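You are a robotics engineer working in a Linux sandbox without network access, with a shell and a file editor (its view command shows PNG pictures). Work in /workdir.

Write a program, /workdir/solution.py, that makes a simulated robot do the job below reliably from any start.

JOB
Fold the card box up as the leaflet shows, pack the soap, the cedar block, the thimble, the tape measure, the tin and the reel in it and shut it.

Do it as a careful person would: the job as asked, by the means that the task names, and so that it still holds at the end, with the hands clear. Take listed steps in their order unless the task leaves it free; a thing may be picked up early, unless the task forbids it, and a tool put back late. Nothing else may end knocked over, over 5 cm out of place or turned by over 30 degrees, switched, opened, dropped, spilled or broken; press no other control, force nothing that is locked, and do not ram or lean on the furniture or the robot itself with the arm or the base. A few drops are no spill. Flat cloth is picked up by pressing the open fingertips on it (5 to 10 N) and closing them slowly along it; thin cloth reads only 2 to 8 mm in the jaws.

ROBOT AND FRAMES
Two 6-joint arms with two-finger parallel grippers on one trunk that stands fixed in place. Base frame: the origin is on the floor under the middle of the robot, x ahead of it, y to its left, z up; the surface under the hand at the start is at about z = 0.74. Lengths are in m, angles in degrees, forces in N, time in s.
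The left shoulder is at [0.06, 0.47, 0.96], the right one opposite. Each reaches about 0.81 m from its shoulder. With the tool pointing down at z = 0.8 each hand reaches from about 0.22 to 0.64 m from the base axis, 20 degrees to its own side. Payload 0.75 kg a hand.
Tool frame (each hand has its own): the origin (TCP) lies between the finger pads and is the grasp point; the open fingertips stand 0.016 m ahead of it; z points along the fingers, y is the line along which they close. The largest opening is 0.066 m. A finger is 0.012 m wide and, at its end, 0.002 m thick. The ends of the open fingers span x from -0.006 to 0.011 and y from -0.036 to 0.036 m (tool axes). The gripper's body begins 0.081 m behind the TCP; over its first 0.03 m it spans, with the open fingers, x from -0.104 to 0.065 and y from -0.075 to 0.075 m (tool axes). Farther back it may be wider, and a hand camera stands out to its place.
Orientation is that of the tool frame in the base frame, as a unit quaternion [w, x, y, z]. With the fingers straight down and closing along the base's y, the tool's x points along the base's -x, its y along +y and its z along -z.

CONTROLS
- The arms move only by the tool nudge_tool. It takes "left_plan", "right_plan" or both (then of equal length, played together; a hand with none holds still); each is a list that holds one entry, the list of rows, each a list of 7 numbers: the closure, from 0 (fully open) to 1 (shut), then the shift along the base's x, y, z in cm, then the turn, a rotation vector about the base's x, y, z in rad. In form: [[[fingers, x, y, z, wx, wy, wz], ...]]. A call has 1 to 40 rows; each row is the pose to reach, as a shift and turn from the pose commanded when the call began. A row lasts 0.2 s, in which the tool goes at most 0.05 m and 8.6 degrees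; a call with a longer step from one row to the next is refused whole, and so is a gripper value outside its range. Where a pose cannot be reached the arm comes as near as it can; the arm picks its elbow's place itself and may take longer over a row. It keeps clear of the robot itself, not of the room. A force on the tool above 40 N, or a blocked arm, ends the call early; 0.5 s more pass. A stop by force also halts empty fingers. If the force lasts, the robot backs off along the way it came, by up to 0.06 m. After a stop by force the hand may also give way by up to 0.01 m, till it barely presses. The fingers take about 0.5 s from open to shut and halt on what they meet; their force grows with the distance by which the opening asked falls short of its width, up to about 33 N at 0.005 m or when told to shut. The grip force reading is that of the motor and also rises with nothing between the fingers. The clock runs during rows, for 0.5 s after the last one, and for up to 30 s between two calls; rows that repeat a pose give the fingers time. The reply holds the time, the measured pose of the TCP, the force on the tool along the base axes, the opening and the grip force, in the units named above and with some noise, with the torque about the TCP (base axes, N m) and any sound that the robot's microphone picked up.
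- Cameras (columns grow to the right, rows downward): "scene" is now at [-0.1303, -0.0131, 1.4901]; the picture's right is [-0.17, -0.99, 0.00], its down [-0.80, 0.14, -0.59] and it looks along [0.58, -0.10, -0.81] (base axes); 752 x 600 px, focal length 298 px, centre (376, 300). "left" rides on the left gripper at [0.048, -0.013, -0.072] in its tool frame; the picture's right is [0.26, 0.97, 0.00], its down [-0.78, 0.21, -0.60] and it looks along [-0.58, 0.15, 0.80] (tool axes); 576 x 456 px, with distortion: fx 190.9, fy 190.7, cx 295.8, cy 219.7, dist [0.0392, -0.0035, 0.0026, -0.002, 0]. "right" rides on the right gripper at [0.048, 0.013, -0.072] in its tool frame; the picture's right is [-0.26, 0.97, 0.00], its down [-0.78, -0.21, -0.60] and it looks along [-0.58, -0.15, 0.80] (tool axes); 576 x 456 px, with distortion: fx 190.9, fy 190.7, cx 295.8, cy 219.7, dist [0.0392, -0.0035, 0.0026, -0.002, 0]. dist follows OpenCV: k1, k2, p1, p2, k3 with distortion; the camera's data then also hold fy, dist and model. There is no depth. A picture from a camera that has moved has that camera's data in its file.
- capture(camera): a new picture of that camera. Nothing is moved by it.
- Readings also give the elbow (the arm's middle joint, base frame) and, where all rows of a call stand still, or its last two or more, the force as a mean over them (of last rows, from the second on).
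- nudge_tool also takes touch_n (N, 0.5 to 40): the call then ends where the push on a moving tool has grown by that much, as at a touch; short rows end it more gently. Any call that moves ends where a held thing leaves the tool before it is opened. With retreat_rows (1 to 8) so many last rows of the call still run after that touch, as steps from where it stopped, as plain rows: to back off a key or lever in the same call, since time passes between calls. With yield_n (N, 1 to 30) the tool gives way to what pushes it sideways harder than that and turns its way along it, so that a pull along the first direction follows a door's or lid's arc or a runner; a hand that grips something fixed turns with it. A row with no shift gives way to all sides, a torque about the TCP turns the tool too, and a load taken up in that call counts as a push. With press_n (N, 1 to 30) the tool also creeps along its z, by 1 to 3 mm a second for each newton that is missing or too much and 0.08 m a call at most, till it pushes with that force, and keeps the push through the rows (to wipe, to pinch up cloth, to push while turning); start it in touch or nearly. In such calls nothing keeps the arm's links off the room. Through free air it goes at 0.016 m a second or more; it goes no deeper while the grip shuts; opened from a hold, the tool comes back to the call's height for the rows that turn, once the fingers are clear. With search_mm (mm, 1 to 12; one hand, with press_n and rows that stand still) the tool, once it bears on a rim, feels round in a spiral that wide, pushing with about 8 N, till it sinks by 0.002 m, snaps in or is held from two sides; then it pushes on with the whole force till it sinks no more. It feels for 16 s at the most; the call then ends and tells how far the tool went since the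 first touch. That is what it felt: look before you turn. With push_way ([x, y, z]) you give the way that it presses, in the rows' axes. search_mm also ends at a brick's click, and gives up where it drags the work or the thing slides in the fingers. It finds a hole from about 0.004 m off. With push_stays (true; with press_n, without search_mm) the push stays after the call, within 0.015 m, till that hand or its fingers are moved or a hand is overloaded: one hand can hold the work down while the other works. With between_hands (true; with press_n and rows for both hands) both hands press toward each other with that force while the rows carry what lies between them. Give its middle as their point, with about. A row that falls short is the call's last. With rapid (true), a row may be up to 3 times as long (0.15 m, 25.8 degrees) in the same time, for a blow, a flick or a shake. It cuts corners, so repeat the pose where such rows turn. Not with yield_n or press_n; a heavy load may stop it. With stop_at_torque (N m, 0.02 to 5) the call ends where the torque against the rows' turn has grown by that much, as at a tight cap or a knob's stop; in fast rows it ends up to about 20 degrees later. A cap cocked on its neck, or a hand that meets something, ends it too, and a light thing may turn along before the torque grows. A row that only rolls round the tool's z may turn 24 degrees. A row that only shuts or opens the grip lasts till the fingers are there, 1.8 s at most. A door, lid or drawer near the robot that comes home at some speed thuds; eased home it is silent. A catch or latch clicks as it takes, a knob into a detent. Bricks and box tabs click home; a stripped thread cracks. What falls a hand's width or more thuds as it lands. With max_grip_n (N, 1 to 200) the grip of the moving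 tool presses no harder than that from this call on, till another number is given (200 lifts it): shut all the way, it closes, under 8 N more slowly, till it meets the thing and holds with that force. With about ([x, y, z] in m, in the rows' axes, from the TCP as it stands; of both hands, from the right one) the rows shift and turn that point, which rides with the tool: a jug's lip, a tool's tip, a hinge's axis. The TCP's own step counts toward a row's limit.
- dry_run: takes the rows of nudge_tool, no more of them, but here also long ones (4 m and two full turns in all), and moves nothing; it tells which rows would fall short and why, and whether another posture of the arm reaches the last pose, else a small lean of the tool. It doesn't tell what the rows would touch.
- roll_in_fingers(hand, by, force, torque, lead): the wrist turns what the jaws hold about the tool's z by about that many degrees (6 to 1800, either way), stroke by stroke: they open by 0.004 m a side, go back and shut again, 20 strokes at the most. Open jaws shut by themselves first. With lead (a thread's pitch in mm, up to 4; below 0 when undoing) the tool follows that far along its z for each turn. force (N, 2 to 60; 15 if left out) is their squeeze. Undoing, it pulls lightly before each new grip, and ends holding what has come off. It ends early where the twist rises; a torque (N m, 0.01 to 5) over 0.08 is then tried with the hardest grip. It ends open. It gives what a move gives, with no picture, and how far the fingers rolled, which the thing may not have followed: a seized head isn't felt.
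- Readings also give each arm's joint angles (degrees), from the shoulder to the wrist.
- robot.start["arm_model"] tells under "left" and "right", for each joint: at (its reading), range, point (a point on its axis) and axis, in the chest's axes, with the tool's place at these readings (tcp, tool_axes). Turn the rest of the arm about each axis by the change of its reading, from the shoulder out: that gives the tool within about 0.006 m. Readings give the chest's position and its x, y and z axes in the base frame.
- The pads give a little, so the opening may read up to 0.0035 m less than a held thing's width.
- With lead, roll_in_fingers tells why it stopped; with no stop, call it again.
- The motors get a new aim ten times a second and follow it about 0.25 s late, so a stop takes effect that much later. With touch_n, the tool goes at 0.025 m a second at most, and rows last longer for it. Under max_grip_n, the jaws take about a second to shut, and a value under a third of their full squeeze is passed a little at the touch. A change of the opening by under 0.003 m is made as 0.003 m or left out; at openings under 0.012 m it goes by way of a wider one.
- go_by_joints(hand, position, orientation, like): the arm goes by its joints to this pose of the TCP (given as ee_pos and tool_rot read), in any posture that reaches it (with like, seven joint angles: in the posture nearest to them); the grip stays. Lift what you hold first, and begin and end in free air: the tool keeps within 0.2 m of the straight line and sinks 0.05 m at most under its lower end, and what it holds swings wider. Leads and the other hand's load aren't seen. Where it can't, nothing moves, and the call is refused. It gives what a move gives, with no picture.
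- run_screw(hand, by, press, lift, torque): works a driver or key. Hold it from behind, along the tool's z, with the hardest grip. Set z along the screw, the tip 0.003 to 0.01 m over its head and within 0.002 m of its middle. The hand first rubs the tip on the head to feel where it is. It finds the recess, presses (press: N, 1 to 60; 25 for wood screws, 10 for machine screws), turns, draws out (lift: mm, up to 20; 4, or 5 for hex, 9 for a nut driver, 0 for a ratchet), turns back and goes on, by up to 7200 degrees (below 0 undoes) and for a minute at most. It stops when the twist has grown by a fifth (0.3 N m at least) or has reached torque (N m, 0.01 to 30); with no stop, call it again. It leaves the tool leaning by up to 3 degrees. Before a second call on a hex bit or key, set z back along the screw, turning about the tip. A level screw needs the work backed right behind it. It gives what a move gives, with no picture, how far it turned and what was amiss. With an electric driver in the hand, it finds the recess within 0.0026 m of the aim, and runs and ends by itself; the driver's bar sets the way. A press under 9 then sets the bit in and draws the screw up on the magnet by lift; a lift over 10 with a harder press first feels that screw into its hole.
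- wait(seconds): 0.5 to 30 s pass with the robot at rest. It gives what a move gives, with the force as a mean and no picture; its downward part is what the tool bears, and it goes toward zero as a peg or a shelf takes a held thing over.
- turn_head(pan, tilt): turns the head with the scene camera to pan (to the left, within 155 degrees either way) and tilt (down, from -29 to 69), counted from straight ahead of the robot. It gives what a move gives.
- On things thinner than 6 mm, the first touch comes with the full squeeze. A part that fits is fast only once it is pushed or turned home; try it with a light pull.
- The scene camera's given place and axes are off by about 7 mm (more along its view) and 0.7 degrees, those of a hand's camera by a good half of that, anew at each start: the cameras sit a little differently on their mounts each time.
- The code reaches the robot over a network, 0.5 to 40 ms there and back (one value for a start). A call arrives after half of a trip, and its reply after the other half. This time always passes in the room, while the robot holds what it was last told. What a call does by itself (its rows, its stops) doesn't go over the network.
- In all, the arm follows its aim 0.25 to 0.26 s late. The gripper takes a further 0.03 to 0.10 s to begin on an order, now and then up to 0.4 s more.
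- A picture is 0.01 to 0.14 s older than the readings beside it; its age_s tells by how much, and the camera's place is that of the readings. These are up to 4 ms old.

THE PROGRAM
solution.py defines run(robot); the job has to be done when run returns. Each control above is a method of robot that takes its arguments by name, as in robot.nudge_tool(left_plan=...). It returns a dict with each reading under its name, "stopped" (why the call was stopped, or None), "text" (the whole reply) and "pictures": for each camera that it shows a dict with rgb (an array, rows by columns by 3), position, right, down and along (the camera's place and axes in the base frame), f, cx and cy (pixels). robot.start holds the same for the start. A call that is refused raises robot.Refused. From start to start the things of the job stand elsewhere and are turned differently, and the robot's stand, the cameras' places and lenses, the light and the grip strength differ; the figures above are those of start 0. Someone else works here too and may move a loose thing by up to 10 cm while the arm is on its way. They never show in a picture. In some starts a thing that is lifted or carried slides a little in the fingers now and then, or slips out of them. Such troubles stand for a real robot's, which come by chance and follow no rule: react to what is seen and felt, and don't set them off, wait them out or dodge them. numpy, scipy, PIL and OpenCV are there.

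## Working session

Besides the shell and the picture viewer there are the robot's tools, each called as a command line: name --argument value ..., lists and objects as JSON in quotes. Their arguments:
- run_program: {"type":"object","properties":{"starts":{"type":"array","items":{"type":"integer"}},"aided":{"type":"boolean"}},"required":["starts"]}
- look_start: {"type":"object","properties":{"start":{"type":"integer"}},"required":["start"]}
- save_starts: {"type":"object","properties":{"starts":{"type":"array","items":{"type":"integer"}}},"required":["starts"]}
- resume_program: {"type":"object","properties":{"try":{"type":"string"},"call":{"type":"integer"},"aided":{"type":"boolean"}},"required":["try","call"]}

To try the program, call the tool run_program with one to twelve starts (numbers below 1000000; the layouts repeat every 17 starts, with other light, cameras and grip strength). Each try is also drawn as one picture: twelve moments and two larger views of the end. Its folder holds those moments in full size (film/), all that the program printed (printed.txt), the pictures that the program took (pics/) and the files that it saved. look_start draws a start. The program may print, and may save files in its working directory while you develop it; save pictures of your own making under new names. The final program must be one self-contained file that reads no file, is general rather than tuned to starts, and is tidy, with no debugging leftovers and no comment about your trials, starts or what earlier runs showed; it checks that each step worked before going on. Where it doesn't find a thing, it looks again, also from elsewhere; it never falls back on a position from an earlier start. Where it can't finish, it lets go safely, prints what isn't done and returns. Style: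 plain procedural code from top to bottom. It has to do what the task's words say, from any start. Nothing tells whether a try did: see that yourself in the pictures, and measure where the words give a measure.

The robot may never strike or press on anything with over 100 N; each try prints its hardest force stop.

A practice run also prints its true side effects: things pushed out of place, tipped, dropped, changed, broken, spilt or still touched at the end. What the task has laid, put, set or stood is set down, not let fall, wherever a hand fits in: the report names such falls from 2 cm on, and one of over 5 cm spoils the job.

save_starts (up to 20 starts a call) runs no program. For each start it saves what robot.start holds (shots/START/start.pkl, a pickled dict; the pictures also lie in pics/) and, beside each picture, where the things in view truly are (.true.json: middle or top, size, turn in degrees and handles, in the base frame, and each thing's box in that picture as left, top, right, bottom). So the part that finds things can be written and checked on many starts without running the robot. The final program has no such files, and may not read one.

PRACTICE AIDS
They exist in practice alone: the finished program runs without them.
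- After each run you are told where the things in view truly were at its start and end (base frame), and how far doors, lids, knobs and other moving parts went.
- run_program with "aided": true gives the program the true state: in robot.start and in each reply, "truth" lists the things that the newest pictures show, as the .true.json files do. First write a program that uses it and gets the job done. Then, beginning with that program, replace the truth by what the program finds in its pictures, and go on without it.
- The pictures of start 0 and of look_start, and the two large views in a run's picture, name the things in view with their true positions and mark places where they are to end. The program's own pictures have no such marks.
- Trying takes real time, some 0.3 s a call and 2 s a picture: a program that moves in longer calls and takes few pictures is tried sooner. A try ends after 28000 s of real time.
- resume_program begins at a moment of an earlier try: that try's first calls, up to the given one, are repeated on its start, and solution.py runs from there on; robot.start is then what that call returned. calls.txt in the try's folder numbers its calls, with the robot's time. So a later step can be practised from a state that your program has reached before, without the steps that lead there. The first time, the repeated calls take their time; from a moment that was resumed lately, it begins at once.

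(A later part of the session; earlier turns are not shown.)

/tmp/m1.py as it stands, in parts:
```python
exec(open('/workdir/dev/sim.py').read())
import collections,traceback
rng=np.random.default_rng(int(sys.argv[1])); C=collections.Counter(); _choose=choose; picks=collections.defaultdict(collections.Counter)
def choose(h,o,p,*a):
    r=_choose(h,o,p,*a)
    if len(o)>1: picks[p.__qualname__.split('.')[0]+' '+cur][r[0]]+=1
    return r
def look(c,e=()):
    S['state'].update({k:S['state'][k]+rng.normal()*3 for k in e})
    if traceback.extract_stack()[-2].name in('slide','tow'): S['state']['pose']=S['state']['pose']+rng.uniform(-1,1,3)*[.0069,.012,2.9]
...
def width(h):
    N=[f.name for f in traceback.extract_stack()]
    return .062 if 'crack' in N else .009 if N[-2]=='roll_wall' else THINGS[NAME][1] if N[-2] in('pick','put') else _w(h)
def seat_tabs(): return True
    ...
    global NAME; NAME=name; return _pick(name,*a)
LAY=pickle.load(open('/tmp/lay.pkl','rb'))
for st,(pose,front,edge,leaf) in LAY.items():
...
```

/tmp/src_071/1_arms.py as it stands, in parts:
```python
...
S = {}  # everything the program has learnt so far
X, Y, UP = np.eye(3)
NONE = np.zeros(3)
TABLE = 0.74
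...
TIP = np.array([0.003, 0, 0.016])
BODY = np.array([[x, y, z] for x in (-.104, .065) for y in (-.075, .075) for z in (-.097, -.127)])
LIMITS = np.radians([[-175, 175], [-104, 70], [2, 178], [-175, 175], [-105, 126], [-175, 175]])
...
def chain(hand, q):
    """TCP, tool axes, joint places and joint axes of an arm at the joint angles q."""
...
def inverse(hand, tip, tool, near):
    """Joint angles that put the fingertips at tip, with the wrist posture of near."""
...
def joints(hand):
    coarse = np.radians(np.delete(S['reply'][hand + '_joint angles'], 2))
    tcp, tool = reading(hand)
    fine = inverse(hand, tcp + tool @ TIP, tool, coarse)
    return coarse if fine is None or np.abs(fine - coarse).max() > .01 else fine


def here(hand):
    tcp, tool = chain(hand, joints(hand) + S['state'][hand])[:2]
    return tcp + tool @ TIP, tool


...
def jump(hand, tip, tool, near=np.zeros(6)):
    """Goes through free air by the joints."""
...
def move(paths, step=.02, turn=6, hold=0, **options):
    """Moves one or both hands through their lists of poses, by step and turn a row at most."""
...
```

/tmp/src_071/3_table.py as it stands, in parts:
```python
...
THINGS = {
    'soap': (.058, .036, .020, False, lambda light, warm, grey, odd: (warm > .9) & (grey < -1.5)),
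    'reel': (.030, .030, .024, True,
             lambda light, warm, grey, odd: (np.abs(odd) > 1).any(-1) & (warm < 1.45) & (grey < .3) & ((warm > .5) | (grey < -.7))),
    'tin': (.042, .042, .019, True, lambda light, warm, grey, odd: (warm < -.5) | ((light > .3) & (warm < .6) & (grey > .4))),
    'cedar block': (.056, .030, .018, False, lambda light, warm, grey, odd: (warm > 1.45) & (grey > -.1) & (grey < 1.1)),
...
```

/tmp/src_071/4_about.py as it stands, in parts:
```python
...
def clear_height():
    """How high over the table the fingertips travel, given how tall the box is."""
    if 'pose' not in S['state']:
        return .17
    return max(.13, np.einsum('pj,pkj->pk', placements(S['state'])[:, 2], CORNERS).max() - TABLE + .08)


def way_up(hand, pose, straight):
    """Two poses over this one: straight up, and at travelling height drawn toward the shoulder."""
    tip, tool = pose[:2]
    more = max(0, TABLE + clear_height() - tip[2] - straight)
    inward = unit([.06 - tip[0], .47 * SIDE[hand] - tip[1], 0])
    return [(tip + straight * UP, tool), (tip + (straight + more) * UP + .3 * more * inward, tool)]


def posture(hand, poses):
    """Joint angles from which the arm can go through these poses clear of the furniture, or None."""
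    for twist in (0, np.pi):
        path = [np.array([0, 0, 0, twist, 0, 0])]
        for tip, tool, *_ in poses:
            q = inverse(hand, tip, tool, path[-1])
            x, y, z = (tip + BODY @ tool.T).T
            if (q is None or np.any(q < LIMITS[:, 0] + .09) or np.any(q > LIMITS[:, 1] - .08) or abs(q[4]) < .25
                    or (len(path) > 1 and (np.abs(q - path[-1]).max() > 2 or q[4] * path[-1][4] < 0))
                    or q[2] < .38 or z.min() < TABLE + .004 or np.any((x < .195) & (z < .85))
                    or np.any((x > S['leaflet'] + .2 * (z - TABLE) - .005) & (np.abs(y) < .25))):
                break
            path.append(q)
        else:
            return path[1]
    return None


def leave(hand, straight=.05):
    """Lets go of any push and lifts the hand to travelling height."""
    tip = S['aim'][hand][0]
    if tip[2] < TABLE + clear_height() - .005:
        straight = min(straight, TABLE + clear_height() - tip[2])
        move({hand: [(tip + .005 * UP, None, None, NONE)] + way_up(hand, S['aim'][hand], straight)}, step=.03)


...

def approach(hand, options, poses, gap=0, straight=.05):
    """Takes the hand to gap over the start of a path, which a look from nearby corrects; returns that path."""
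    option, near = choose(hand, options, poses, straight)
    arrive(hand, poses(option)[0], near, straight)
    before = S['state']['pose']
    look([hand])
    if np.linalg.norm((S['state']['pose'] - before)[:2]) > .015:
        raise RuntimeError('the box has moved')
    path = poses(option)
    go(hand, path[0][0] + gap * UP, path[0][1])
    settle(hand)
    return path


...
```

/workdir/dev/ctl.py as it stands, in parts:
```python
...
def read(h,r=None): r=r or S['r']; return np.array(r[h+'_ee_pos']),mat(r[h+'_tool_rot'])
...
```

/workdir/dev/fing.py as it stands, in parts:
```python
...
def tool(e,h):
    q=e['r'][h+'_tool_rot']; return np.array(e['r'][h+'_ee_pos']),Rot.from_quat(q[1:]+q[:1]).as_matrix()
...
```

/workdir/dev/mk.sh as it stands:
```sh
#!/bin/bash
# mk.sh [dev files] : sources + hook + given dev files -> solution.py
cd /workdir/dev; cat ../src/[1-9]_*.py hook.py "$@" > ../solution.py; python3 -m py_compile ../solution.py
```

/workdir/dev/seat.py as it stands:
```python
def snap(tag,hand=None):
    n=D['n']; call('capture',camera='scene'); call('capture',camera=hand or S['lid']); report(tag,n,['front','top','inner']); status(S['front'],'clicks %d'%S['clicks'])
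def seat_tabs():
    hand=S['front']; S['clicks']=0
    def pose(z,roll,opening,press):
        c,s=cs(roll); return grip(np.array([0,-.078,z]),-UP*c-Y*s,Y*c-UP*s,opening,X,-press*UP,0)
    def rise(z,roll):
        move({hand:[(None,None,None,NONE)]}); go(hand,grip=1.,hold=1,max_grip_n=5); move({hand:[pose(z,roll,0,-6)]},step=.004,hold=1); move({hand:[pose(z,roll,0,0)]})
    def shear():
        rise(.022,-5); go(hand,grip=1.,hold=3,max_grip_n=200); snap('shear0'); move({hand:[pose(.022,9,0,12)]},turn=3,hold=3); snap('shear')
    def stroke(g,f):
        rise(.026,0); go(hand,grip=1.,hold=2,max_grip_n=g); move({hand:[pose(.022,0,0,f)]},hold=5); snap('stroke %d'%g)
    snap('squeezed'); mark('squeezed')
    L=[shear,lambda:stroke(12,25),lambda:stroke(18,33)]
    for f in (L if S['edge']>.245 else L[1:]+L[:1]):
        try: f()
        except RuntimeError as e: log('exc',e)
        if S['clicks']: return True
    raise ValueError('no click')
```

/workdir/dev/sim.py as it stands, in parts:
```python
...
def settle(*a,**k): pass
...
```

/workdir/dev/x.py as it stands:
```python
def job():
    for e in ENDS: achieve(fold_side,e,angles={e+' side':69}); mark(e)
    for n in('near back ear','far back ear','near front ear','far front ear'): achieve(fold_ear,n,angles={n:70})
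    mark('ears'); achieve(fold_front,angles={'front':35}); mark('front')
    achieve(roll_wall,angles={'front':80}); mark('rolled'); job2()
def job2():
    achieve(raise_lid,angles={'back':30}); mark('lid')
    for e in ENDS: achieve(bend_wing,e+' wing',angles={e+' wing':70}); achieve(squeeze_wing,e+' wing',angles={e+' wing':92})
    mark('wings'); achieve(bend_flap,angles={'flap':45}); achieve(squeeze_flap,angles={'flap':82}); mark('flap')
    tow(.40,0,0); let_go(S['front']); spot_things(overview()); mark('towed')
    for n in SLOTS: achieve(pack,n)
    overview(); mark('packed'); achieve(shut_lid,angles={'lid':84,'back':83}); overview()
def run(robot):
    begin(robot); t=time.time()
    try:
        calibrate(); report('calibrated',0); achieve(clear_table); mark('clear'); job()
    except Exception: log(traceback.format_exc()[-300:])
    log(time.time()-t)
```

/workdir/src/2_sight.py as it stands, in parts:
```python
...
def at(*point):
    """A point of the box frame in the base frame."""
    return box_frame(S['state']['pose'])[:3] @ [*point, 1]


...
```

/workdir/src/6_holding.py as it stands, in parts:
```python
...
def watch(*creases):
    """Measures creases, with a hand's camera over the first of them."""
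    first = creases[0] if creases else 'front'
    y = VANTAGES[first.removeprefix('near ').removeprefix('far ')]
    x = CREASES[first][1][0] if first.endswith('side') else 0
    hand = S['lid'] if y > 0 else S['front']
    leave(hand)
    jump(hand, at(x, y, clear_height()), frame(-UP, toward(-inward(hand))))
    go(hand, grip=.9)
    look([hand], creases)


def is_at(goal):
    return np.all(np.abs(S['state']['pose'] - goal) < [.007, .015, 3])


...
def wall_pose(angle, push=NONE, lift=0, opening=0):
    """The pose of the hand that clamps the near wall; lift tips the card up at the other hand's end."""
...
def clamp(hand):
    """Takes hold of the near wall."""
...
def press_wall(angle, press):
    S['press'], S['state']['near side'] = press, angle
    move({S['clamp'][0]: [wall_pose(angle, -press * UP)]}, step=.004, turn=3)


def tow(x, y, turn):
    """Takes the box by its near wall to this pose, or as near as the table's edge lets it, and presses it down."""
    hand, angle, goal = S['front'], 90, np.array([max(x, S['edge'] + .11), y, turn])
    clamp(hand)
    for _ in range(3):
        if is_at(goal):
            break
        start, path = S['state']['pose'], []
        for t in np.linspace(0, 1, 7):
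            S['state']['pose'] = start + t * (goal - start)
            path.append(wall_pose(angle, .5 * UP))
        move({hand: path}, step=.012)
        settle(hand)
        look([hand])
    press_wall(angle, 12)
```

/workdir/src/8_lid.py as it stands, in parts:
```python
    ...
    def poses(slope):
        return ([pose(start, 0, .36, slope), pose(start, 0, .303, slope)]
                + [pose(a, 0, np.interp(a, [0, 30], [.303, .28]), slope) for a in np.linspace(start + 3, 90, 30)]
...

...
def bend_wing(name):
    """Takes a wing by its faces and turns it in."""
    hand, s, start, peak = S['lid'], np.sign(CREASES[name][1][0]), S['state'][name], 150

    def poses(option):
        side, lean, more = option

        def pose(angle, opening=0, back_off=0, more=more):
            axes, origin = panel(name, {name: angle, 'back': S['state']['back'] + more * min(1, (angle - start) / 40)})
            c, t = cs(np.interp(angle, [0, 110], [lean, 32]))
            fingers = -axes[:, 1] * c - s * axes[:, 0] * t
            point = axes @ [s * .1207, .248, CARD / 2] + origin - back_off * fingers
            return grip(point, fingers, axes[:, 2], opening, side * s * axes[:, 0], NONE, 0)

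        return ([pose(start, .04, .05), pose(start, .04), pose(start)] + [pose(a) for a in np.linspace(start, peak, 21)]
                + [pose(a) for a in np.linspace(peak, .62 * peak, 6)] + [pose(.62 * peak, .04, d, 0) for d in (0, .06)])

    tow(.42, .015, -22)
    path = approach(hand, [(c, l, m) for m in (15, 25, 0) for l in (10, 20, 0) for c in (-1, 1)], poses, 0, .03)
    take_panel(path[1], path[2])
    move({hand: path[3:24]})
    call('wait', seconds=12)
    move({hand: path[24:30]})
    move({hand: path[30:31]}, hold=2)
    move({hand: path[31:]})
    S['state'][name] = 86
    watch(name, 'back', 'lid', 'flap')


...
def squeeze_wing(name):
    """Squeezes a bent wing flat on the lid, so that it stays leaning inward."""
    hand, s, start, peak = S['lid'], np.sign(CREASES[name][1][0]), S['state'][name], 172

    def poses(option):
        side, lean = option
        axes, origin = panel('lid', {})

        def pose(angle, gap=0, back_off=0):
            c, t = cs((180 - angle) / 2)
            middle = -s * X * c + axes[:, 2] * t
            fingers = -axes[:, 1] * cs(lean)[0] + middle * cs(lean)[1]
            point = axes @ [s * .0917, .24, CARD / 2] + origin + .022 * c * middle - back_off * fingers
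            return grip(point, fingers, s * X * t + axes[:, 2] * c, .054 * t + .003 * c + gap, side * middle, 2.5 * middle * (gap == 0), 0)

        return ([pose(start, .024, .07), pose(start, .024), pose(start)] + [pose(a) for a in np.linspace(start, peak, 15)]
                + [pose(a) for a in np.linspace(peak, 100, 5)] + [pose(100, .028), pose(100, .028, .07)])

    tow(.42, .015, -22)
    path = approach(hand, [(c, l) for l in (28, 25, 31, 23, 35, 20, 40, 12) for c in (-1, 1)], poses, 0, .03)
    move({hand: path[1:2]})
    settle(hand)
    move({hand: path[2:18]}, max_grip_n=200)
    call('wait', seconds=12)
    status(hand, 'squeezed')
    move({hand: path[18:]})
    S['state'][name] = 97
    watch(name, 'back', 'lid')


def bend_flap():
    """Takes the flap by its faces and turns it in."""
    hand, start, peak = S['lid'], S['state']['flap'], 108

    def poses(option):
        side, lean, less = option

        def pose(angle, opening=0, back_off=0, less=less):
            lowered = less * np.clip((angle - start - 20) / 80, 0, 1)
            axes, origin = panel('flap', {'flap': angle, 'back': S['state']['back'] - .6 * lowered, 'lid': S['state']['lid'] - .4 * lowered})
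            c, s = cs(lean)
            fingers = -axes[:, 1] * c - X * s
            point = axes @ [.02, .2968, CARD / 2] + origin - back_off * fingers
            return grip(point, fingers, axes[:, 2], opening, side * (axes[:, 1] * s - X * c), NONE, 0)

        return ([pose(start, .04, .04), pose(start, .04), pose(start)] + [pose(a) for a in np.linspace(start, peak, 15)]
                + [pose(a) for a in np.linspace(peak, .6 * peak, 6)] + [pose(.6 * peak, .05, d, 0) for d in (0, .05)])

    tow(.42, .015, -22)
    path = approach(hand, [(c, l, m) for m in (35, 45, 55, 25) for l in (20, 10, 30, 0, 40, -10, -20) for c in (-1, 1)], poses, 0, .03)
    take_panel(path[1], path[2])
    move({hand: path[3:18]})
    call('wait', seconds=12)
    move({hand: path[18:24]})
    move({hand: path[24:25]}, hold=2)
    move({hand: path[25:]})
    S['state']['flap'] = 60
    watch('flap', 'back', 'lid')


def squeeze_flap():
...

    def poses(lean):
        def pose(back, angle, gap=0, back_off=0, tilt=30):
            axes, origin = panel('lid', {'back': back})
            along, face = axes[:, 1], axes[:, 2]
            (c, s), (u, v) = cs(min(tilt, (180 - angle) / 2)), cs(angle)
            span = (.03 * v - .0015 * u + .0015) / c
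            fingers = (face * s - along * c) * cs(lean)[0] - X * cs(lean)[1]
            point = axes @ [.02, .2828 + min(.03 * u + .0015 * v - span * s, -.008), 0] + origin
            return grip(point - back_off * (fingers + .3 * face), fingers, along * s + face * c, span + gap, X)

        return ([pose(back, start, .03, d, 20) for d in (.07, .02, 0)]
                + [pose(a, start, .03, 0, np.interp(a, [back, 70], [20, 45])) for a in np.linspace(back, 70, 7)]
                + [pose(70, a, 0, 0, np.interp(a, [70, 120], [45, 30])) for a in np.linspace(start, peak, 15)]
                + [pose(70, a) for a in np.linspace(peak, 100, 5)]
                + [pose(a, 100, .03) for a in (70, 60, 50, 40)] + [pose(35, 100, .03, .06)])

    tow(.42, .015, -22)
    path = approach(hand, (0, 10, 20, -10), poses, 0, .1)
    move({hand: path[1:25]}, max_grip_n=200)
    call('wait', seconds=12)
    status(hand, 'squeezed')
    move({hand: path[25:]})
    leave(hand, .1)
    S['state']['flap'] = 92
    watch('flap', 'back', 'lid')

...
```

```bash
cd /workdir; python3 - <<'E'
p='src/4_about.py'; s=open(p).read()
s=s.replace("CORNERS).max() - TABLE + .08)","CORNERS).max() - TABLE + .035)")
s=s.replace('''            q = inverse(hand, tip, tool, path[-1])
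            x, y, z = (tip + BODY @ tool.T).T
            if (q is None or np.any(q < LIMITS[:, 0] + .09) or np.any(q > LIMITS[:, 1] - .08) or abs(q[4]) < .25
''','''            q = inverse(hand, tip, tool, path[-1])
            if q is None:
                break
            q, (x, y, z) = q - S['state'][hand], (tip + BODY @ tool.T).T
            if (np.any(q < LIMITS[:, 0] + .07) or np.any(q > LIMITS[:, 1] - .07) or abs(q[4]) < .22
''')
s=s.replace('''        move({hand: [(tip + .005 * UP, None, None, NONE)] + way_up(hand, S['aim'][hand], straight)}, step=.03)
''','''        low, high = way_up(hand, S['aim'][hand], straight)
        path = [(tip + .005 * UP, None, None, NONE), low, high]
        move({hand: path if posture(hand, [high], S['q'][hand][3:4]) is not None else path[:2]}, step=.03)
''').replace("def posture(hand, poses):","def posture(hand, poses, twists=(0, np.pi)):").replace("    for twist in (0, np.pi):\n        path = [np.array([0, 0, 0, twist","    for twist in twists:\n        path = [np.array([0, 0, 0, twist")
open(p,'w').write(s)
p='src/6_holding.py'; s=open(p).read()
s=s.replace("jump(hand, at(x, y, clear_height()), frame","jump(hand, at(x, y, max(.13, clear_height() + .04 * (y > .2))), frame")
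open(p,'w').write(s)
p='dev/sim.py'; s=open(p).read()
s+='''def here(h): return S['aim'][h][:2] if S['aim'][h][0] is not None else (lambda p,R:(p+R@TIP,R))(*chain(h,joints(h))[:2])
'''
open(p,'w').write(s)
p='/tmp/m1.py'; s=open(p).read()
s=s.replace("THINGS[NAME][1] if N[-2] in('pick','put')","sys._getframe(1).f_locals.get('span',THINGS[NAME][1]) if N[-2] in('pick','put')")
open(p,'w').write(s)
E
OMP_NUM_THREADS=1 python3 /tmp/m1.py 1 > /tmp/a.txt & OMP_NUM_THREADS=1 python3 /tmp/m1.py 2 | grep -v "^[a-z]" > /tmp/b.txt; wait; cat /tmp/a.txt /tmp/b.txt | grep -v "^pin\|^crack\|^fold_ear\|^sweep" | cut -c1-220
```

```text
0 ok 1425 s 428 calls 4 1 cpu 2
1 flap the right hand finds no way to reach its work ['squeeze_flap', 'approach', 'choose', 'choose'] [  0.417   0.005 -23.405] 0.24900000000000005 0.6690000000000005
2 near the right hand finds no way to reach its work ['squeeze_wing', 'approach', 'choose', 'choose'] [  0.422   0.012 -22.687] 0.23400000000000004 0.6750000000000005
3 flap the right hand finds no way to reach its work ['squeeze_flap', 'approach', 'choose', 'choose'] [  0.415   0.026 -24.005] 0.25200000000000006 0.6540000000000004
4 ok 1421 s 428 calls 5 0 cpu 2
5 near the right hand finds no way to reach its work ['squeeze_wing', 'approach', 'choose', 'choose'] [  0.417   0.025 -21.912] 0.22500000000000003 0.6270000000000004
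6 ok 1388 s 408 calls 3 0 cpu 2
7 ok 1419 s 428 calls 5 0 cpu 2
8 far the right hand cannot reach [ 0.459 -0.114  0.996] ['bend_wing', 'watch', 'leave', 'move', 'solve'] [  0.426   0.027 -24.653] 0.2760000000000001 0.7110000000000005
9 near the right hand finds no way to reach its work ['squeeze_wing', 'approach', 'choose', 'choose'] [  0.434   0.007 -20.135] 0.3240000000000001 0.7290000000000005
10 far the right hand finds no way to reach its work ['bend_wing', 'approach', 'choose', 'choose'] [  0.42    0.022 -19.108] 0.24000000000000005 0.6630000000000005
11 ok 1424 s 428 calls 4 1 cpu 3
12 ok 1406 s 418 calls 4 0 cpu 2
13 near the right hand finds no way to reach its work ['squeeze_wing', 'approach', 'choose', 'choose'] [  0.423   0.024 -20.514] 0.23700000000000004 0.6990000000000005
14 flap a joint of the right arm is at its end ['bend_flap', 'watch', 'leave', 'move', 'command'] [  0.416   0.017 -21.744] 0.22500000000000003 0.6090000000000004
15 ok 1388 s 408 calls 3 0 cpu 2
16 ok 1402 s 418 calls 4 0 cpu 2
clamp front {40: 1, 30: 10, 35: 6}
roll_wall roll {40: 17}
clamp lid {35: 17}
raise_lid lid {45: 17}
bend_wing near {(-1, 10, 15): 16, (-1, 10, 0): 1}
squeeze_wing near {(-1, 28): 9, (-1, 25): 2, (-1, 20): 2}
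bend_wing far {(-1, 10, 0): 4, (-1, 10, 15): 8}
squeeze_wing far {(-1, 28): 11}
bend_flap flap {(-1, 30, 35): 2, (-1, 40, 35): 1, (-1, 20, 35): 8}
squeeze_flap flap {0: 6, -10: 2}
shut_lid shut {45: 8, ((20, 40, 70), 1): 8}
0 ok 1425 s 428 calls 4 1 cpu 2
1 ok 1410 s 418 calls 4 0 cpu 2
2 near the right hand finds no way to reach its work ['squeeze_wing', 'approach', 'choose', 'choose'] [  0.425   0.006 -23.765] 0.23400000000000004 0.6750000000000005
3 flap the right hand finds no way to reach its work ['squeeze_flap', 'approach', 'choose', 'choose'] [  0.416   0.005 -23.921] 0.25200000000000006 0.6540000000000004
4 flap the right hand finds no way to reach its work ['squeeze_flap', 'approach', 'choose', 'choose'] [  0.415   0.014 -23.527] 0.23700000000000004 0.6780000000000004
5 far the right hand cannot reach [ 0.463 -0.12   0.979] ['bend_wing', 'watch', 'leave', 'move', 'solve'] [  0.424   0.02  -22.266] 0.22500000000000003 0.6270000000000004
6 flap the left hand finds no way to reach its work ['bend_flap', 'approach', 'choose', 'choose'] [  0.418   0.021 -24.756] 0.2790000000000001 0.6660000000000004
7 near the right hand finds no way to reach its work ['squeeze_wing', 'approach', 'choose', 'choose'] [  0.423   0.004 -21.087] 0.24600000000000005 0.6840000000000004
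8 flap the right hand finds no way to reach its work ['squeeze_flap', 'approach', 'choose', 'choose'] [  0.415   0.007 -23.672] 0.2760000000000001 0.7110000000000005
9 ok 1427 s 429 calls 4 0 cpu 2
10 near the right hand finds no way to reach its work ['squeeze_wing', 'approach', 'choose', 'choose'] [  0.422   0.009 -19.707] 0.24000000000000005 0.6630000000000005
11 ok 1428 s 428 calls 4 1 cpu 2
12 ok 1407 s 418 calls 4 0 cpu 2
13 ok 1393 s 408 calls 3 0 cpu 2
14 near the right hand finds no way to reach its work ['squeeze_wing', 'approach', 'choose', 'choose'] [  0.417   0.017 -21.708] 0.22500000000000003 0.6090000000000004
15 far the right hand finds no way to reach its work ['bend_wing', 'approach', 'choose', 'choose'] [  0.423   0.015 -21.837] 0.21000000000000002 0.6060000000000003
16 near the right hand finds no way to reach its work ['squeeze_wing', 'approach', 'choose', 'choose'] [  0.424   0.013 -22.825] 0.21600000000000003 0.6300000000000003
```

```bash
cd /workdir; python3 - <<'E'
p='src/4_about.py'; s=open(p).read()
a=s.index('def choose('); b=s.index('def approach(')
s=s[:a]+'''def reachable(hand, options, poses, straight):
    """The options whose poses the arm can reach from above and leave again, each with the posture for it."""
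    for option in options:
        path = poses(option)
        near = posture(hand, way_up(hand, path[0], straight)[::-1] + path + way_up(hand, path[-1], .04)[:1])
        if near is not None:
            yield option, near


def choose(hand, options, poses, straight=.05):
    for choice in reachable(hand, options, poses, straight):
        return choice
    raise RuntimeError(f'the {hand} hand finds no way to reach its work')


'''+s[b:]
s=s.replace("def leave(hand, straight=.05):","def leave(hand, straight=.04):")
open(p,'w').write(s)

p='src/6_holding.py'; s=open(p).read()
a=s.index('def tow(')
s=s[:a]+'''def tow(x, y, turn):
    """Takes the box by its near wall to this pose, or as near as the table's edge lets it, and presses it down."""
    hand, goal = S['front'], np.array([max(x, S['edge'] + .11), y, turn])
    clamp(hand)
    for _ in range(3):
        start, path = S['state']['pose'], []
        for t in np.linspace(0, 1, 7):
            S['state']['pose'] = start + t * (goal - start)
            path.append(wall_pose(90, .5 * UP))
        S['state']['pose'] = start
        move({hand: path}, step=.012)
        settle(hand)
        S['state']['pose'] = goal
        look([hand])
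        if is_at(goal):
            break
    press_wall(90, 12)


def present(options, poses, straight):
    """Tows the box to where the lid hand can follow a path, and takes that hand to the path's start."""
    def workable(pose):
        actual, S['state']['pose'] = S['state']['pose'], pose
        able = (posture(S['front'], [wall_pose(90)], S['q'][S['front']][3:4]) is not None
                and any(reachable(S['lid'], options, poses, straight)))
        S['state']['pose'] = actual
        return able

    clamp(S['front'])
    goals = (np.array([max(x, S['edge'] + .11), y, turn]) for x in (.42, .39, .45) for y in (.015, -.03, .06)
             for turn in (-20, -26, -13, -6, 2, -32, 9))
    while not workable(S['state']['pose']):
        goal = next(goals, None)
        if goal is None:
            raise RuntimeError('the lid is out of reach wherever the box stands')
        if workable(goal + [.003, 0, 1.5]) and workable(goal - [.003, 0, 1.5]):
            tow(*goal)
    press_wall(90, 12)
    return approach(S['lid'], options, poses, 0, straight)


'''
s=s.replace('''    while not workable(S['state']['pose']):
        goal = next(goals, None)
        if goal is None:
            raise RuntimeError('the lid is out of reach wherever the box stands')
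        if workable(goal + [.003, 0, 1.5]) and workable(goal - [.003, 0, 1.5]):
            tow(*goal)
''','''    goals = (goal for goal in goals if workable(goal + [.003, 0, 1.5]) and workable(goal - [.003, 0, 1.5]))
    while not workable(S['state']['pose']):
        goal = next(goals, None)
        if goal is None:
            raise RuntimeError('the lid is out of reach wherever the box stands')
        tow(*goal)
''')
open(p,'w').write(s)

p='src/8_lid.py'; s=open(p).read()
s=s.replace("    tow(.42, .015, -22)\n","")
s=s.replace("approach(hand, [(c, l, m) for m in (15, 25, 0) for l in (10, 20, 0) for c in (-1, 1)], poses, 0, .03)","present([(lean, more) for more in (15, 5) for lean in (10, 20, 0)], poses, .03)")
s=s.replace("side, lean, more = option","lean, more = option").replace("opening, side * s * axes[:, 0], NONE, 0)","opening, -s * axes[:, 0], NONE, 0)")
s=s.replace("approach(hand, [(c, l) for l in (28, 25, 31, 23, 35, 20, 40, 12) for c in (-1, 1)], poses, 0, .03)","present((28, 25, 31, 35, 22), poses, .03)")
s=s.replace("    def poses(option):\n        side, lean = option\n","    def poses(lean):\n").replace("gap, side * middle, 2.5","gap, -middle, 2.5")
s=s.replace("approach(hand, [(c, l, m) for m in (35, 45, 55, 25) for l in (20, 10, 30, 0, 40, -10, -20) for c in (-1, 1)], poses, 0, .03)","present([(lean, less) for less in (35, 45) for lean in (10, 20, 30, 0)], poses, .03)")
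s=s.replace("side, lean, less = option","lean, less = option").replace("opening, side * (axes[:, 1] * s - X * c), NONE, 0)","opening, X * c - axes[:, 1] * s, NONE, 0)")
s=s.replace("approach(hand, (0, 10, 20, -10), poses, 0, .1)","present((0, 10, -10), poses, .1)")
open(p,'w').write(s)
p='/tmp/m1.py'; s=open(p).read()
s=s.replace("S['state'].update({k:S['state'][k]+rng.normal()*3 for k in e})","S['state'].update({k:{'back':44 if S['state']['flap']<40 else 26,'lid':14}.get(k,S['state'][k])+rng.normal()*4 for k in e})")
s=s.replace("LAY=pickle","_tow=tow\ndef tow(*g): picks['tow '+cur][tuple(np.round(g,2).tolist())]+=1; _tow(*g)\nLAY=pickle")
open(p,'w').write(s)
E
OMP_NUM_THREADS=1 python3 /tmp/m1.py 1 > /tmp/a.txt & OMP_NUM_THREADS=1 python3 /tmp/m1.py 2 | grep -v "^[a-z]" > /tmp/b.txt; wait; cat /tmp/a.txt /tmp/b.txt | grep -v "^pin\|^crack\|^fold_ear\|^sweep\| ok " | cut -c1-250; grep -c " ok " /tmp/a.txt /tmp/b.txt; grep " ok " /tmp/a.txt | tail -3
```

```text
clamp front {40: 1, 35: 9, 30: 7}
roll_wall roll {40: 17}
tow lid {(0.41, 0.08, 0.0): 17}
clamp lid {35: 17}
raise_lid lid {45: 17}
bend_wing near {(10, 5): 11, (10, 15): 5, (20, 15): 1}
squeeze_wing near {35: 6, 28: 5, 31: 4, 22: 2}
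tow far {(0.42, 0.02, -20.0): 11}
bend_wing far {(0, 15): 3, (10, 15): 10, (0, 5): 1, (10, 5): 3}
squeeze_wing far {28: 17}
bend_flap flap {(30, 35): 9, (10, 35): 3, (20, 35): 4, (0, 35): 1}
squeeze_flap flap {0: 16, -10: 1}
tow tow {(0.4, 0.0, 0.0): 17}
shut_lid shut {45: 17, ((20, 40, 70), 1): 17}
tow flap {(0.42, 0.02, -13.0): 2, (0.42, 0.02, -26.0): 1, (0.42, 0.02, -20.0): 1}
tow near {(0.42, 0.02, -20.0): 4, (0.43, 0.02, -20.0): 1}
/tmp/a.txt:17
/tmp/b.txt:17
14 ok 1405 s 420 calls 3 0 cpu 2
15 ok 1392 s 409 calls 3 0 cpu 2
16 ok 1404 s 419 calls 4 0 cpu 2
```

```bash
cd /workdir
dev/mk.sh seat.py x.py
```

```text
(no output)
```

run_program --starts '[1,0]' --aided true

```text
start 1: the program ran to its end; ended at 253 s after 176 calls; force stops 0; side effects: none; picture: runs/072_start1/film.png
truly, at the start (base frame, m): card box middle [0.418, -0.011, 0.741], turned -164.0 degrees; soap middle [0.49, 0.216, 0.75], turned 140.0 degrees; card box inside top [0.418, -0.013, 0.743], turned -164.0 degrees; cedar block middle [0.421, -0.495, 0.749], turned 135.0 degrees; thimble middle [0.299, -0.313, 0.751], turned -119.0 degrees; tape measure middle [0.541, -0.481, 0.748], turned 35.0 degrees; tin middle [0.646, 0.115, 0.749], turned 18.0 degrees; reel middle [0.335, 0.228, 0.752], turned 76.0 degrees; card box wall top middle [0.381, 0.117, 0.741], turned to -0.0 degrees (shut 90.0, open 0.0); card box front wall middle [0.389, 0.091, 0.741], turned to -0.0 degrees (shut 90.0, open 0.0); card box inner wall middle [0.374, 0.143, 0.741], turned to 0.0 degrees (shut 90.0, open 0.0); card box right front ear middle [0.272, 0.059, 0.741], turned to -0.0 degrees (shut 90.0, open 0.0); card box right side middle [0.302, -0.044, 0.741], turned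 to 0.0 degrees (shut 90.0, open 0.0); card box right lid wing middle [0.368, -0.243, 0.741], turned to 0.0 degrees (shut 90.0, open 0.0); card box left front ear middle [0.504, 0.125, 0.741], turned to -0.0 degrees (shut 90.0, open 0.0); card box right back ear middle [0.33, -0.145, 0.741], turned to 0.0 degrees (shut 90.0, open 0.0)
truly, at the end (base frame, m): card box middle [0.418, -0.011, 0.741], turned -164.0 degrees; soap middle [0.485, 0.401, 0.75], turned 0.0 degrees; card box inside top [0.418, -0.013, 0.743], turned -164.0 degrees; cedar block middle [0.421, -0.495, 0.749], turned 135.0 degrees; thimble middle [0.299, -0.313, 0.751], turned -119.0 degrees; tape measure middle [0.541, -0.481, 0.748], turned 35.0 degrees; tin middle [0.646, 0.115, 0.749], turned 18.0 degrees; reel middle [0.334, 0.401, 0.752], turned 76.0 degrees; card box inner wall middle [0.374, 0.143, 0.741], turned to 0.0 degrees (shut 90.0, open 0.0); card box wall top middle [0.381, 0.117, 0.741], turned to -0.0 degrees (shut 90.0, open 0.0); card box front wall middle [0.389, 0.091, 0.741], turned to -0.0 degrees (shut 90.0, open 0.0); card box right front ear middle [0.272, 0.059, 0.741], turned to -0.0 degrees (shut 90.0, open 0.0); card box left front ear middle [0.504, 0.125, 0.741], turned to -0.0 degrees (shut 90.0, open 0.0); card box right side middle [0.302, -0.044, 0.741], turned to 0.0 degrees (shut 90.0, open 0.0); card box left side middle [0.534, 0.022, 0.741], turned to 0.0 degrees (shut 90.0, open 0.0); card box back wall middle [0.447, -0.113, 0.741], turned to -0.0 degrees (shut 90.0, open 0.0)
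truly, parts that move: card box wall top turns from 90 (shut) to 0 (open) degrees: -0 at the start, -0 to -0 on the way, -0 at the end; card box front wall turns from 90 (shut) to 0 (open) degrees: -0 at the start, -0 to -0 on the way, -0 at the end; card box inner wall turns from 90 (shut) to 0 (open) degrees: 0 at the start, 0 to 0 on the way, 0 at the end; card box right front ear turns from 90 (shut) to 0 (open) degrees: -0 at the start, -0 to -0 on the way, -0 at the end; card box right side turns from 90 (shut) to 0 (open) degrees: 0 at the start, 0 to 0 on the way, 0 at the end; card box right lid wing turns from 90 (shut) to 0 (open) degrees: 0 at the start, 0 to 0 on the way, 0 at the end; card box left front ear turns from 90 (shut) to 0 (open) degrees: -0 at the start, -0 to -0 on the way, -0 at the end; card box right back ear turns from 90 (shut) to 0 (open) degrees: 0 at the start, 0 to 0 on the way, 0 at the end

start 0: the program ran to its end; ended at 865 s after 530 calls; force stops 0; side effects: none; picture: runs/072_start0/film.png
truly, at the start (base frame, m): card box middle [0.425, 0.047, 0.741], turned 144.0 degrees; soap middle [0.531, 0.334, 0.75], turned 32.0 degrees; card box inside top [0.424, 0.046, 0.743], turned 144.0 degrees; cedar block middle [0.473, -0.372, 0.749], turned -135.0 degrees; thimble middle [0.721, -0.424, 0.751], turned 57.0 degrees; tape measure middle [0.518, -0.258, 0.748], turned 41.0 degrees; tin middle [0.446, 0.262, 0.749], turned 106.0 degrees; reel middle [0.571, 0.256, 0.752], turned 67.0 degrees; drum head middle [0.368, -0.855, 0.749], turned -90.0 degrees; card box right side middle [0.328, 0.118, 0.741], turned to 0.0 degrees (shut 90.0, open 0.0); drum shell middle [0.565, -0.82, 0.802],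 turned -90.0 degrees; card box right front ear middle [0.392, 0.205, 0.741], turned to -0.0 degrees (shut 90.0, open 0.0); card box right back ear middle [0.266, 0.034, 0.741], turned to 0.0 degrees (shut 90.0, open 0.0); card box front wall middle [0.488, 0.132, 0.741], turned to -0.0 degrees (shut 90.0, open 0.0); card box wall top middle [0.504, 0.154, 0.741], turned to -0.0 degrees (shut 90.0, open 0.0); card box inner wall middle [0.52, 0.176, 0.741], turned to -0.0 degrees (shut 90.0, open 0.0)
truly, at the end (base frame, m): card box middle [0.418, 0.003, 0.742], turned 176.0 degrees; soap middle [0.531, 0.405, 0.75], turned -180.0 degrees; card box inside top [0.418, 0.001, 0.743], turned 176.0 degrees; cedar block middle [0.473, -0.372, 0.749], turned -135.0 degrees; thimble middle [0.721, -0.424, 0.751], turned 57.0 degrees; tape measure middle [0.569, -0.397, 0.748], turned 41.0 degrees; tin middle [0.367, 0.404, 0.749], turned 106.0 degrees; reel middle [0.445, 0.405, 0.752], turned 102.0 degrees; card box inner wall middle [0.425, 0.096, 0.801], turned to 56.4 degrees (shut 90.0, open 0.0); card box wall top middle [0.426, 0.114, 0.783], turned to 33.3 degrees (shut 90.0, open 0.0); card box front wall middle [0.425, 0.099, 0.761], turned to 52.1 degrees (shut 90.0, open 0.0); card box right front ear middle [0.353, 0.087, 0.77], turned to 87.5 degrees (shut 90.0, open 0.0); card box left front ear middle [0.495, 0.076, 0.77], turned to 88.4 degrees (shut 90.0, open 0.0); card box right side middle [0.319, 0.01, 0.765], turned to 81.6 degrees (shut 90.0, open 0.0); card box left side middle [0.518, -0.005, 0.765], turned to 81.1 degrees (shut 90.0, open 0.0); card box right back ear middle [0.34, -0.071, 0.769], turned to 87.5 degrees (shut 90.0, open 0.0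)
truly, parts that move: card box right side turns from 90 (shut) to 0 (open) degrees: 0 at the start, 0 to 136.6 on the way, 81.6 at the end; card box right front ear turns from 90 (shut) to 0 (open) degrees: -0 at the start, -4.3 to 146.9 on the way, 87.5 at the end; card box right back ear turns from 90 (shut) to 0 (open) degrees: 0 at the start, -4.3 to 147.4 on the way, 87.5 at the end; card box front wall turns from 90 (shut) to 0 (open) degrees: -0 at the start, -0 to 90.6 on the way, 52.1 at the end; card box wall top turns from 90 (shut) to 0 (open) degrees: -0 at the start, -0 to 97.3 on the way, 33.3 at the end; card box inner wall turns from 90 (shut) to 0 (open) degrees: -0 at the start, -1.9 to 96.4 on the way, 56.4 at the end; card box back wall turns from 90 (shut) to 0 (open) degrees: -0 at the start, -0 to 1 on the way, -0 at the end; card box left front ear turns from 90 (shut) to 0 (open) degrees: -0 at the start, -2.7 to 148.3 on the way, 88.4 at the end
```

```bash
cd /workdir; echo == 1; cut -c1-170 runs/072_start1/log.txt | head -50; echo == 0; grep -v "locate" runs/072_start0/log.txt | cut -c1-150 | grep -v "look [lr] .*| *$" | head -150
```

```text
== 1
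28 31s calibrated 0.414 -0.010 15.4 err -4 1 -0.6 | 
29 31s locate cedar block scene [  0.414  -0.492 133.736] err [-7.2  3.1] -1  
29 31s locate tape measure scene [ 0.53  -0.478 93.609] err [-10.7   2.6]   
32 37s locate soap left [  0.487   0.215 139.193] err [-2.8 -1.3] -1  
40 55s    put soap l tip [-176.4 -376.1    6.1] err [1.  0.5 0.1] F [ 0. -1.  4.] w 0.0353
45 61s locate reel left [   0.334    0.229 -158.254] err [-0.5  1.2]   
51 73s    put reel l tip [ -30.1 -417.8    4.2] err [ 2.7 -1.4 -1.8] F [1. 0. 1.] w 0.0266
56 80s locate tin left [  0.646   0.112 172.504] err [ 0.2 -2.5]   
60 86s locate tin left [   0.646    0.114 -172.639] err [ 0.3 -0.7]   
64 91s locate tin left [  0.646   0.113 165.594] err [ 0.3 -2.5]   
68 97s locate tin left [   0.646    0.114 -172.13 ] err [ 0.4 -0.9]   
68 97s PRINT clear_table: the tin is not seen twice at one place
76 109s look l 0.93 0.414 -0.010 15.4 err -4 1 -0.6 | 
78 111s locate cedar block scene [  0.414  -0.492 133.818] err [-7.2  3.2] -1  
78 111s locate tape measure scene [ 0.53  -0.478 83.567] err [-10.7   2.6]   
81 116s locate tin left [  0.646   0.112 162.304] err [-0.1 -3.1]   
85 122s locate tin left [   0.646    0.114 -171.571] err [-0.  -1.4]   
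89 127s locate tin left [  0.646   0.112 160.553] err [ 0.2 -2.8]   
93 133s locate tin left [   0.646    0.114 -171.888] err [-0.3 -1.3]   
93 133s PRINT clear_table: the tin is not seen twice at one place
101 145s look l 0.93 0.413 -0.010 15.4 err -5 1 -0.6 | 
103 147s locate cedar block scene [  0.414  -0.492 134.662] err [-6.9  3.3] 0  
103 147s locate tape measure scene [ 0.53  -0.479 73.206] err [-10.7   2.5]   
106 152s locate tin left [  0.646   0.112 166.721] err [ 0.3 -2.5]   
110 157s locate tin left [   0.646    0.114 -171.546] err [-0.2 -1.1]   
114 163s locate tin left [  0.646   0.112 170.879] err [ 0.1 -2.7]   
118 169s locate tin left [   0.646    0.114 -171.635] err [ 0.2 -1.3]   
118 169s PRINT clear_table: the tin is not seen twice at one place
126 181s look l 0.93 0.413 -0.010 15.4 err -5 1 -0.6 | 
128 183s locate cedar block scene [  0.414  -0.492 133.926] err [-7.3  3.2] -1  
128 183s locate tape measure scene [ 0.53  -0.478 53.988] err [-10.8   2.7]   
131 188s locate tin left [  0.646   0.112 161.836] err [ 0.  -2.9]   
135 193s locate tin left [   0.646    0.114 -172.312] err [ 0.  -1.3]   
139 199s locate tin left [  0.646   0.112 165.562] err [ 0.1 -2.8]   
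143 205s locate tin left [   0.646    0.114 -171.929] err [-0.1 -0.9]   
143 205s PRINT clear_table: the tin is not seen twice at one place
151 217s look l 0.93 0.413 -0.010 15.4 err -5 1 -0.6 | 
153 219s locate cedar block scene [  0.414  -0.492 133.891] err [-7.4  3.3] -1  
153 219s locate tape measure scene [ 0.53  -0.479 84.858] err [-10.7   2.4]   
156 223s locate tin left [  0.646   0.112 167.022] err [ 0.3 -2.7]   
160 229s locate tin left [   0.646    0.114 -172.661] err [ 0.5 -1.1]   
164 235s locate tin left [  0.646   0.112 163.333] err [ 0.1 -3. ]   
168 241s locate tin left [   0.646    0.114 -170.84 ] err [ 0.2 -0.9]   
168 241s PRINT clear_table: the tin is not seen twice at one place
176 253s look l 0.93 0.413 -0.010 15.4 err -5 1 -0.6 | 
176 253s ; report('calibrated',0); achieve(clear_table); mark('clear'); job()
                                         ~~~~~~~^^^^^^^^^^^^^
  File "solution.py", line 1664, in achieve
    raise RuntimeError(' '.join([step.__name__, *arguments]) + ' did not succeed')
RuntimeError: clear_table did not succeed
== 0
28 31s calibrated 0.419 0.044 -36.5 err -6 -3 -0.5 | 
40 54s    put soap l tip [ 123.8 -351.9    5.4] err [ 1.4 -0.2 -0.6] F [0. 1. 2.] w 0.0356
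54 75s    put reel l tip [ 195.9 -298.7    5. ] err [ 1.2 -0.4 -1. ] F [-0.  0.  2.] w 0.0265
68 96s    put tin l tip [ 257.6 -253.5    6.1] err [2.6 0.3 0.1] F [ 1. -1.  6.] w 0.0411
84 117s    put tape measure r tip [-376.9  275.1    4.5] err [0.2 1.2 0.5] F [-0. -1.  0.] w 0.045
89 123s MARK clear
89 123s    chose pin 25
96 132s    chose pin 25
106 145s look lr 0.85 0.439 0.065 -13.4 err -5 -3 -0.4 | 
110 147s look lr 0.86 0.445 0.062 -4.5 err -5 -2 -0.5 | 
114 149s look lr 0.90 0.447 0.058 -0.8 err -6 -3 -0.8 | 
116 153s    chose pin 40
123 159s    chose crack 0
123 159s    chose crack 0
135 182s    crack 6.5 l tip [112.2 -60.9   6. ] err [-0.1  1.1 -0.6] F [ 4. -2. 17.] w 0.0619
137 196s    crack 9.5 l tip [111.9 -61.1   7.3] err [-0.2  0.9 -0.9] F [ 3. -0. 18.] w 0.0614
139 200s    chose sweep 0
139 200s    chose sweep 0
149 215s look lr 0.92 0.447 0.058 -1.4 err -8 -2 0.6 | nS 126(2)
150 215s    lag -4 l tip [ 47.7 -43.2  30.2] err [-5.  -3.2 -0.2] F [ 1. -0.  0.] w 0.0302
152 231s    peak l tip [ 47.2 -43.   30. ] err [-5.5 -3.  -0.4] F [ 2. -0.  2.] w 0.0302
158 236s look l 0.91 0.449 0.058 -1.8 err -6 -2 0.2 | nS 3(2)
158 236s    chose crack 0
158 236s    chose crack 0
172 261s    crack 6.5 l tip [112.  -63.    5.6] err [ 0.1 -1.  -1. ] F [ 4. -3. 16.] w 0.0624
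174 275s    crack 9.5 l tip [111.6 -62.7   7.5] err [-0.  -0.7 -0.8] F [ 5. -3. 17.] w 0.0621
176 278s    chose sweep 0
176 278s    chose sweep 0
186 293s look lr 0.91 0.452 0.056 -3.0 err -6 -3 -0.0 | nS 126(134)
187 294s    lag 1 l tip [ 51.1 -38.9  32.7] err [-1.5  1.1  2.3] F [ 5. -3.  4.] w 0.0309
189 309s    peak l tip [ 50.3 -39.2  31.6] err [-2.3  0.8  1.2] F [ 4. -0.  4.] w 0.0309
195 315s look l 0.91 0.452 0.057 -3.1 err -6 -2 -0.1 | nS 80(81)
195 315s MARK near
195 315s    chose pin 25
202 323s    chose pin 25
212 333s look lr 0.85 0.368 0.059 -1.0 err -11 -3 -0.0 | 
216 335s look lr 0.89 0.359 0.060 -0.1 err -5 -3 -0.1 | 
218 339s    chose pin 40
224 345s    chose crack 0
224 345s    chose crack 0
235 367s    crack 6.5 l tip [-111.5  -64.1    5.9] err [ 0.1 -2.1 -0.7] F [-5.  1.  9.] w 0.0632
237 380s    crack 9.5 l tip [-111.1  -64.3    7.6] err [ 0.2 -2.3 -0.7] F [-4.  2. 13.] w 0.0629
239 384s    chose sweep 20
239 384s    chose sweep 20
250 400s look lr 0.95 0.354 0.063 1.8 err -5 -2 -0.2 | fS 126(133)
251 401s    lag 1 l tip [-53.5 -39.7  32.2] err [-0.9  0.3  0.1] F [-7.  4.  1.] w 0.0307
253 416s    peak l tip [-51.6 -40.6  31.8] err [ 1.1 -0.6 -0.3] F [-6.  0. -0.] w 0.0307
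259 422s look l 0.85 0.354 0.064 2.3 err -4 -2 0.3 | fS 83(81)
259 422s MARK far
259 422s    chose pin 25
266 429s    chose pin 25
278 441s look lr 0.90 0.407 0.027 -0.0 err -5 -2 -0.0 | 
280 445s    chose pin 40
286 450s    chose fold_ear 30
299 484s look r 0.96 0.407 0.026 -0.1 err -5 -2 -0.1 | nS 73(72) nBE 90(88)
299 484s    chose fold_ear 30
313 513s look r 0.96 0.407 0.027 -0.0 err -6 -1 -0.0 | fS 77(74) fBE 92(87)
314 516s    chose pin 40
322 524s    chose fold_ear 30
335 552s look l 0.96 0.407 0.025 0.2 err -6 -4 0.2 | nS 74(73) nFE 87(88)
335 552s    chose fold_ear 30
350 582s look l 0.97 0.407 0.025 0.2 err -6 -5 0.2 | fS 74(73) fFE 87(88) fBE 92(87)
350 582s MARK ears
350 582s    chose pin 25
354 585s look l 0.95 0.407 0.026 0.2 err -6 -4 0.2 | fBE 92(87)
357 590s    chose pin 25
361 594s look r 0.97 0.407 0.028 0.3 err -6 -2 0.3 | fBE 92(87)
367 598s look lr 0.89 0.415 0.020 -0.3 err -5 -4 -0.3 | 
370 604s    chose clamp 30
374 610s look r 0.89 0.415 0.021 -0.3 err -5 -2 -0.3 | fBE 92(87)
376 613s    chose fold_front 45
387 629s    front gripped l tip [   2.6 -134.     9. ] err [2.6 6.  2. ] F [-1.  2.  1.] w 0.0026
396 653s look l 0.81 0.417 0.017 -0.8 err -5 -4 0.2 | front 51(51) top 0(7) inner 11(3)
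396 653s MARK front
397 655s    chose roll_wall 40
401 658s look l 0.91 0.417 0.018 -0.8 err -5 -3 0.2 | top 0(7) inner 11(3)
403 669s    ! stopped in row 40 (left hand): the held thing left the tool; the commanded pose is now the measured one
407 674s    rolled l tip [ -1.3 -69.   24.1] err [-1.3  9.   7.6] F [-2.  0. -0.] w 0.0182
407 674s PRINT roll_wall: the inner wall has not come round
419 691s look l 0.93 0.419 0.015 -2.3 err -6 -1 -0.3 | front 54(52) top 37(55) inner 66(32) nS 92(82) fS 74(81)
420 693s    chose clamp 35
424 696s look r 0.92 0.416 0.014 -2.2 err -9 -2 -0.2 | top 37(55) inner 66(32) nS 92(82) fBE 92(86)
427 701s    chose roll_wall 40
431 704s look l 0.89 0.416 0.015 -2.6 err -5 -1 -0.6 | top 37(55) inner 66(32) fBE 92(86)
434 718s    rolled l tip [ -1.2 -60.5  40.6] err [-1.2 17.5 24.1] F [ 2. -1. 14.] w 0.0359
434 718s PRINT roll_wall: the inner wall has not come round
446 734s look l 0.95 0.416 0.012 -2.8 err -6 -2 0.2 | front 54(52) top 37(51) inner 66(48) nS 92(82) fS 74(81)
447 735s    chose clamp 35
451 738s look r 0.94 0.414 0.012 -2.8 err -8 -2 0.2 | top 37(51) inner 66(48) nS 92(82) fBE 92(87)
454 744s    chose roll_wall 40
458 746s look l 0.88 0.414 0.013 -2.8 err -6 -1 0.2 | top 37(51) inner 66(48) fBE 92(87)
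462 761s    rolled l tip [ -1.7 -59.7  41.7] err [-1.7 18.3 25.2] F [ 0. -1. 13.] w 0.0374
462 761s PRINT roll_wall: the inner wall has not come round
474 777s look l 0.96 0.415 0.006 -3.6 err -7 -2 -0.6 | front 52(52) inner 66(55) nS 92(82) fS 74(81)
475 779s    chose clamp 35
479 782s look r 0.94 0.413 0.006 -3.7 err -9 -2 -0.7 | inner 66(55) nS 92(82) fBE 92(87)
482 787s    chose roll_wall 40
486 790s look l 0.90 0.413 0.008 -3.6 err -5 -2 -0.6 | inner 66(55) fBE 92(87)
490 805s    rolled l tip [ -0.8 -60.6  42. ] err [-0.8 17.4 25.5] F [ 2. -2. 16.] w 0.0364
490 805s PRINT roll_wall: the inner wall has not come round
502 822s look l 0.96 0.412 0.003 -3.6 err -7 -2 -0.6 | front 52(52) inner 66(55) nS 92(82) fS 74(81)
503 824s    chose clamp 35
507 826s look r 0.95 0.411 0.004 -3.8 err -8 -1 -0.8 | inner 66(55) nS 92(82) fBE 92(87)
510 832s    chose roll_wall 40
514 835s look l 0.90 0.412 0.004 -4.1 err -5 -2 -0.1 | inner 66(55) fBE 92(87)
518 850s    rolled l tip [ -1.  -61.2  41.5] err [-1.  16.8 25. ] F [ 3. -4. 14.] w 0.0372
518 850s PRINT roll_wall: the inner wall has not come round
530 865s look l 0.96 0.412 -0.001 -4.2 err -6 -4 -0.2 | front 52(52) inner 66(56) nS 92(82) fS 74(81)
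530 865s py", line 1745, in job
    achieve(roll_wall,angles={'front':80}); mark('rolled'); job2()
    ~~~~~~~^^^^^^^^^^^^^^^^^^^^^^^^^^^^^^^
  File "solution.py", line 1664, in achieve
    raise RuntimeError(' '.join([step.__name__, *arguments]) + ' did not succeed')
RuntimeError: roll_wall did not succeed

530 865s 1394.3273787498474
```

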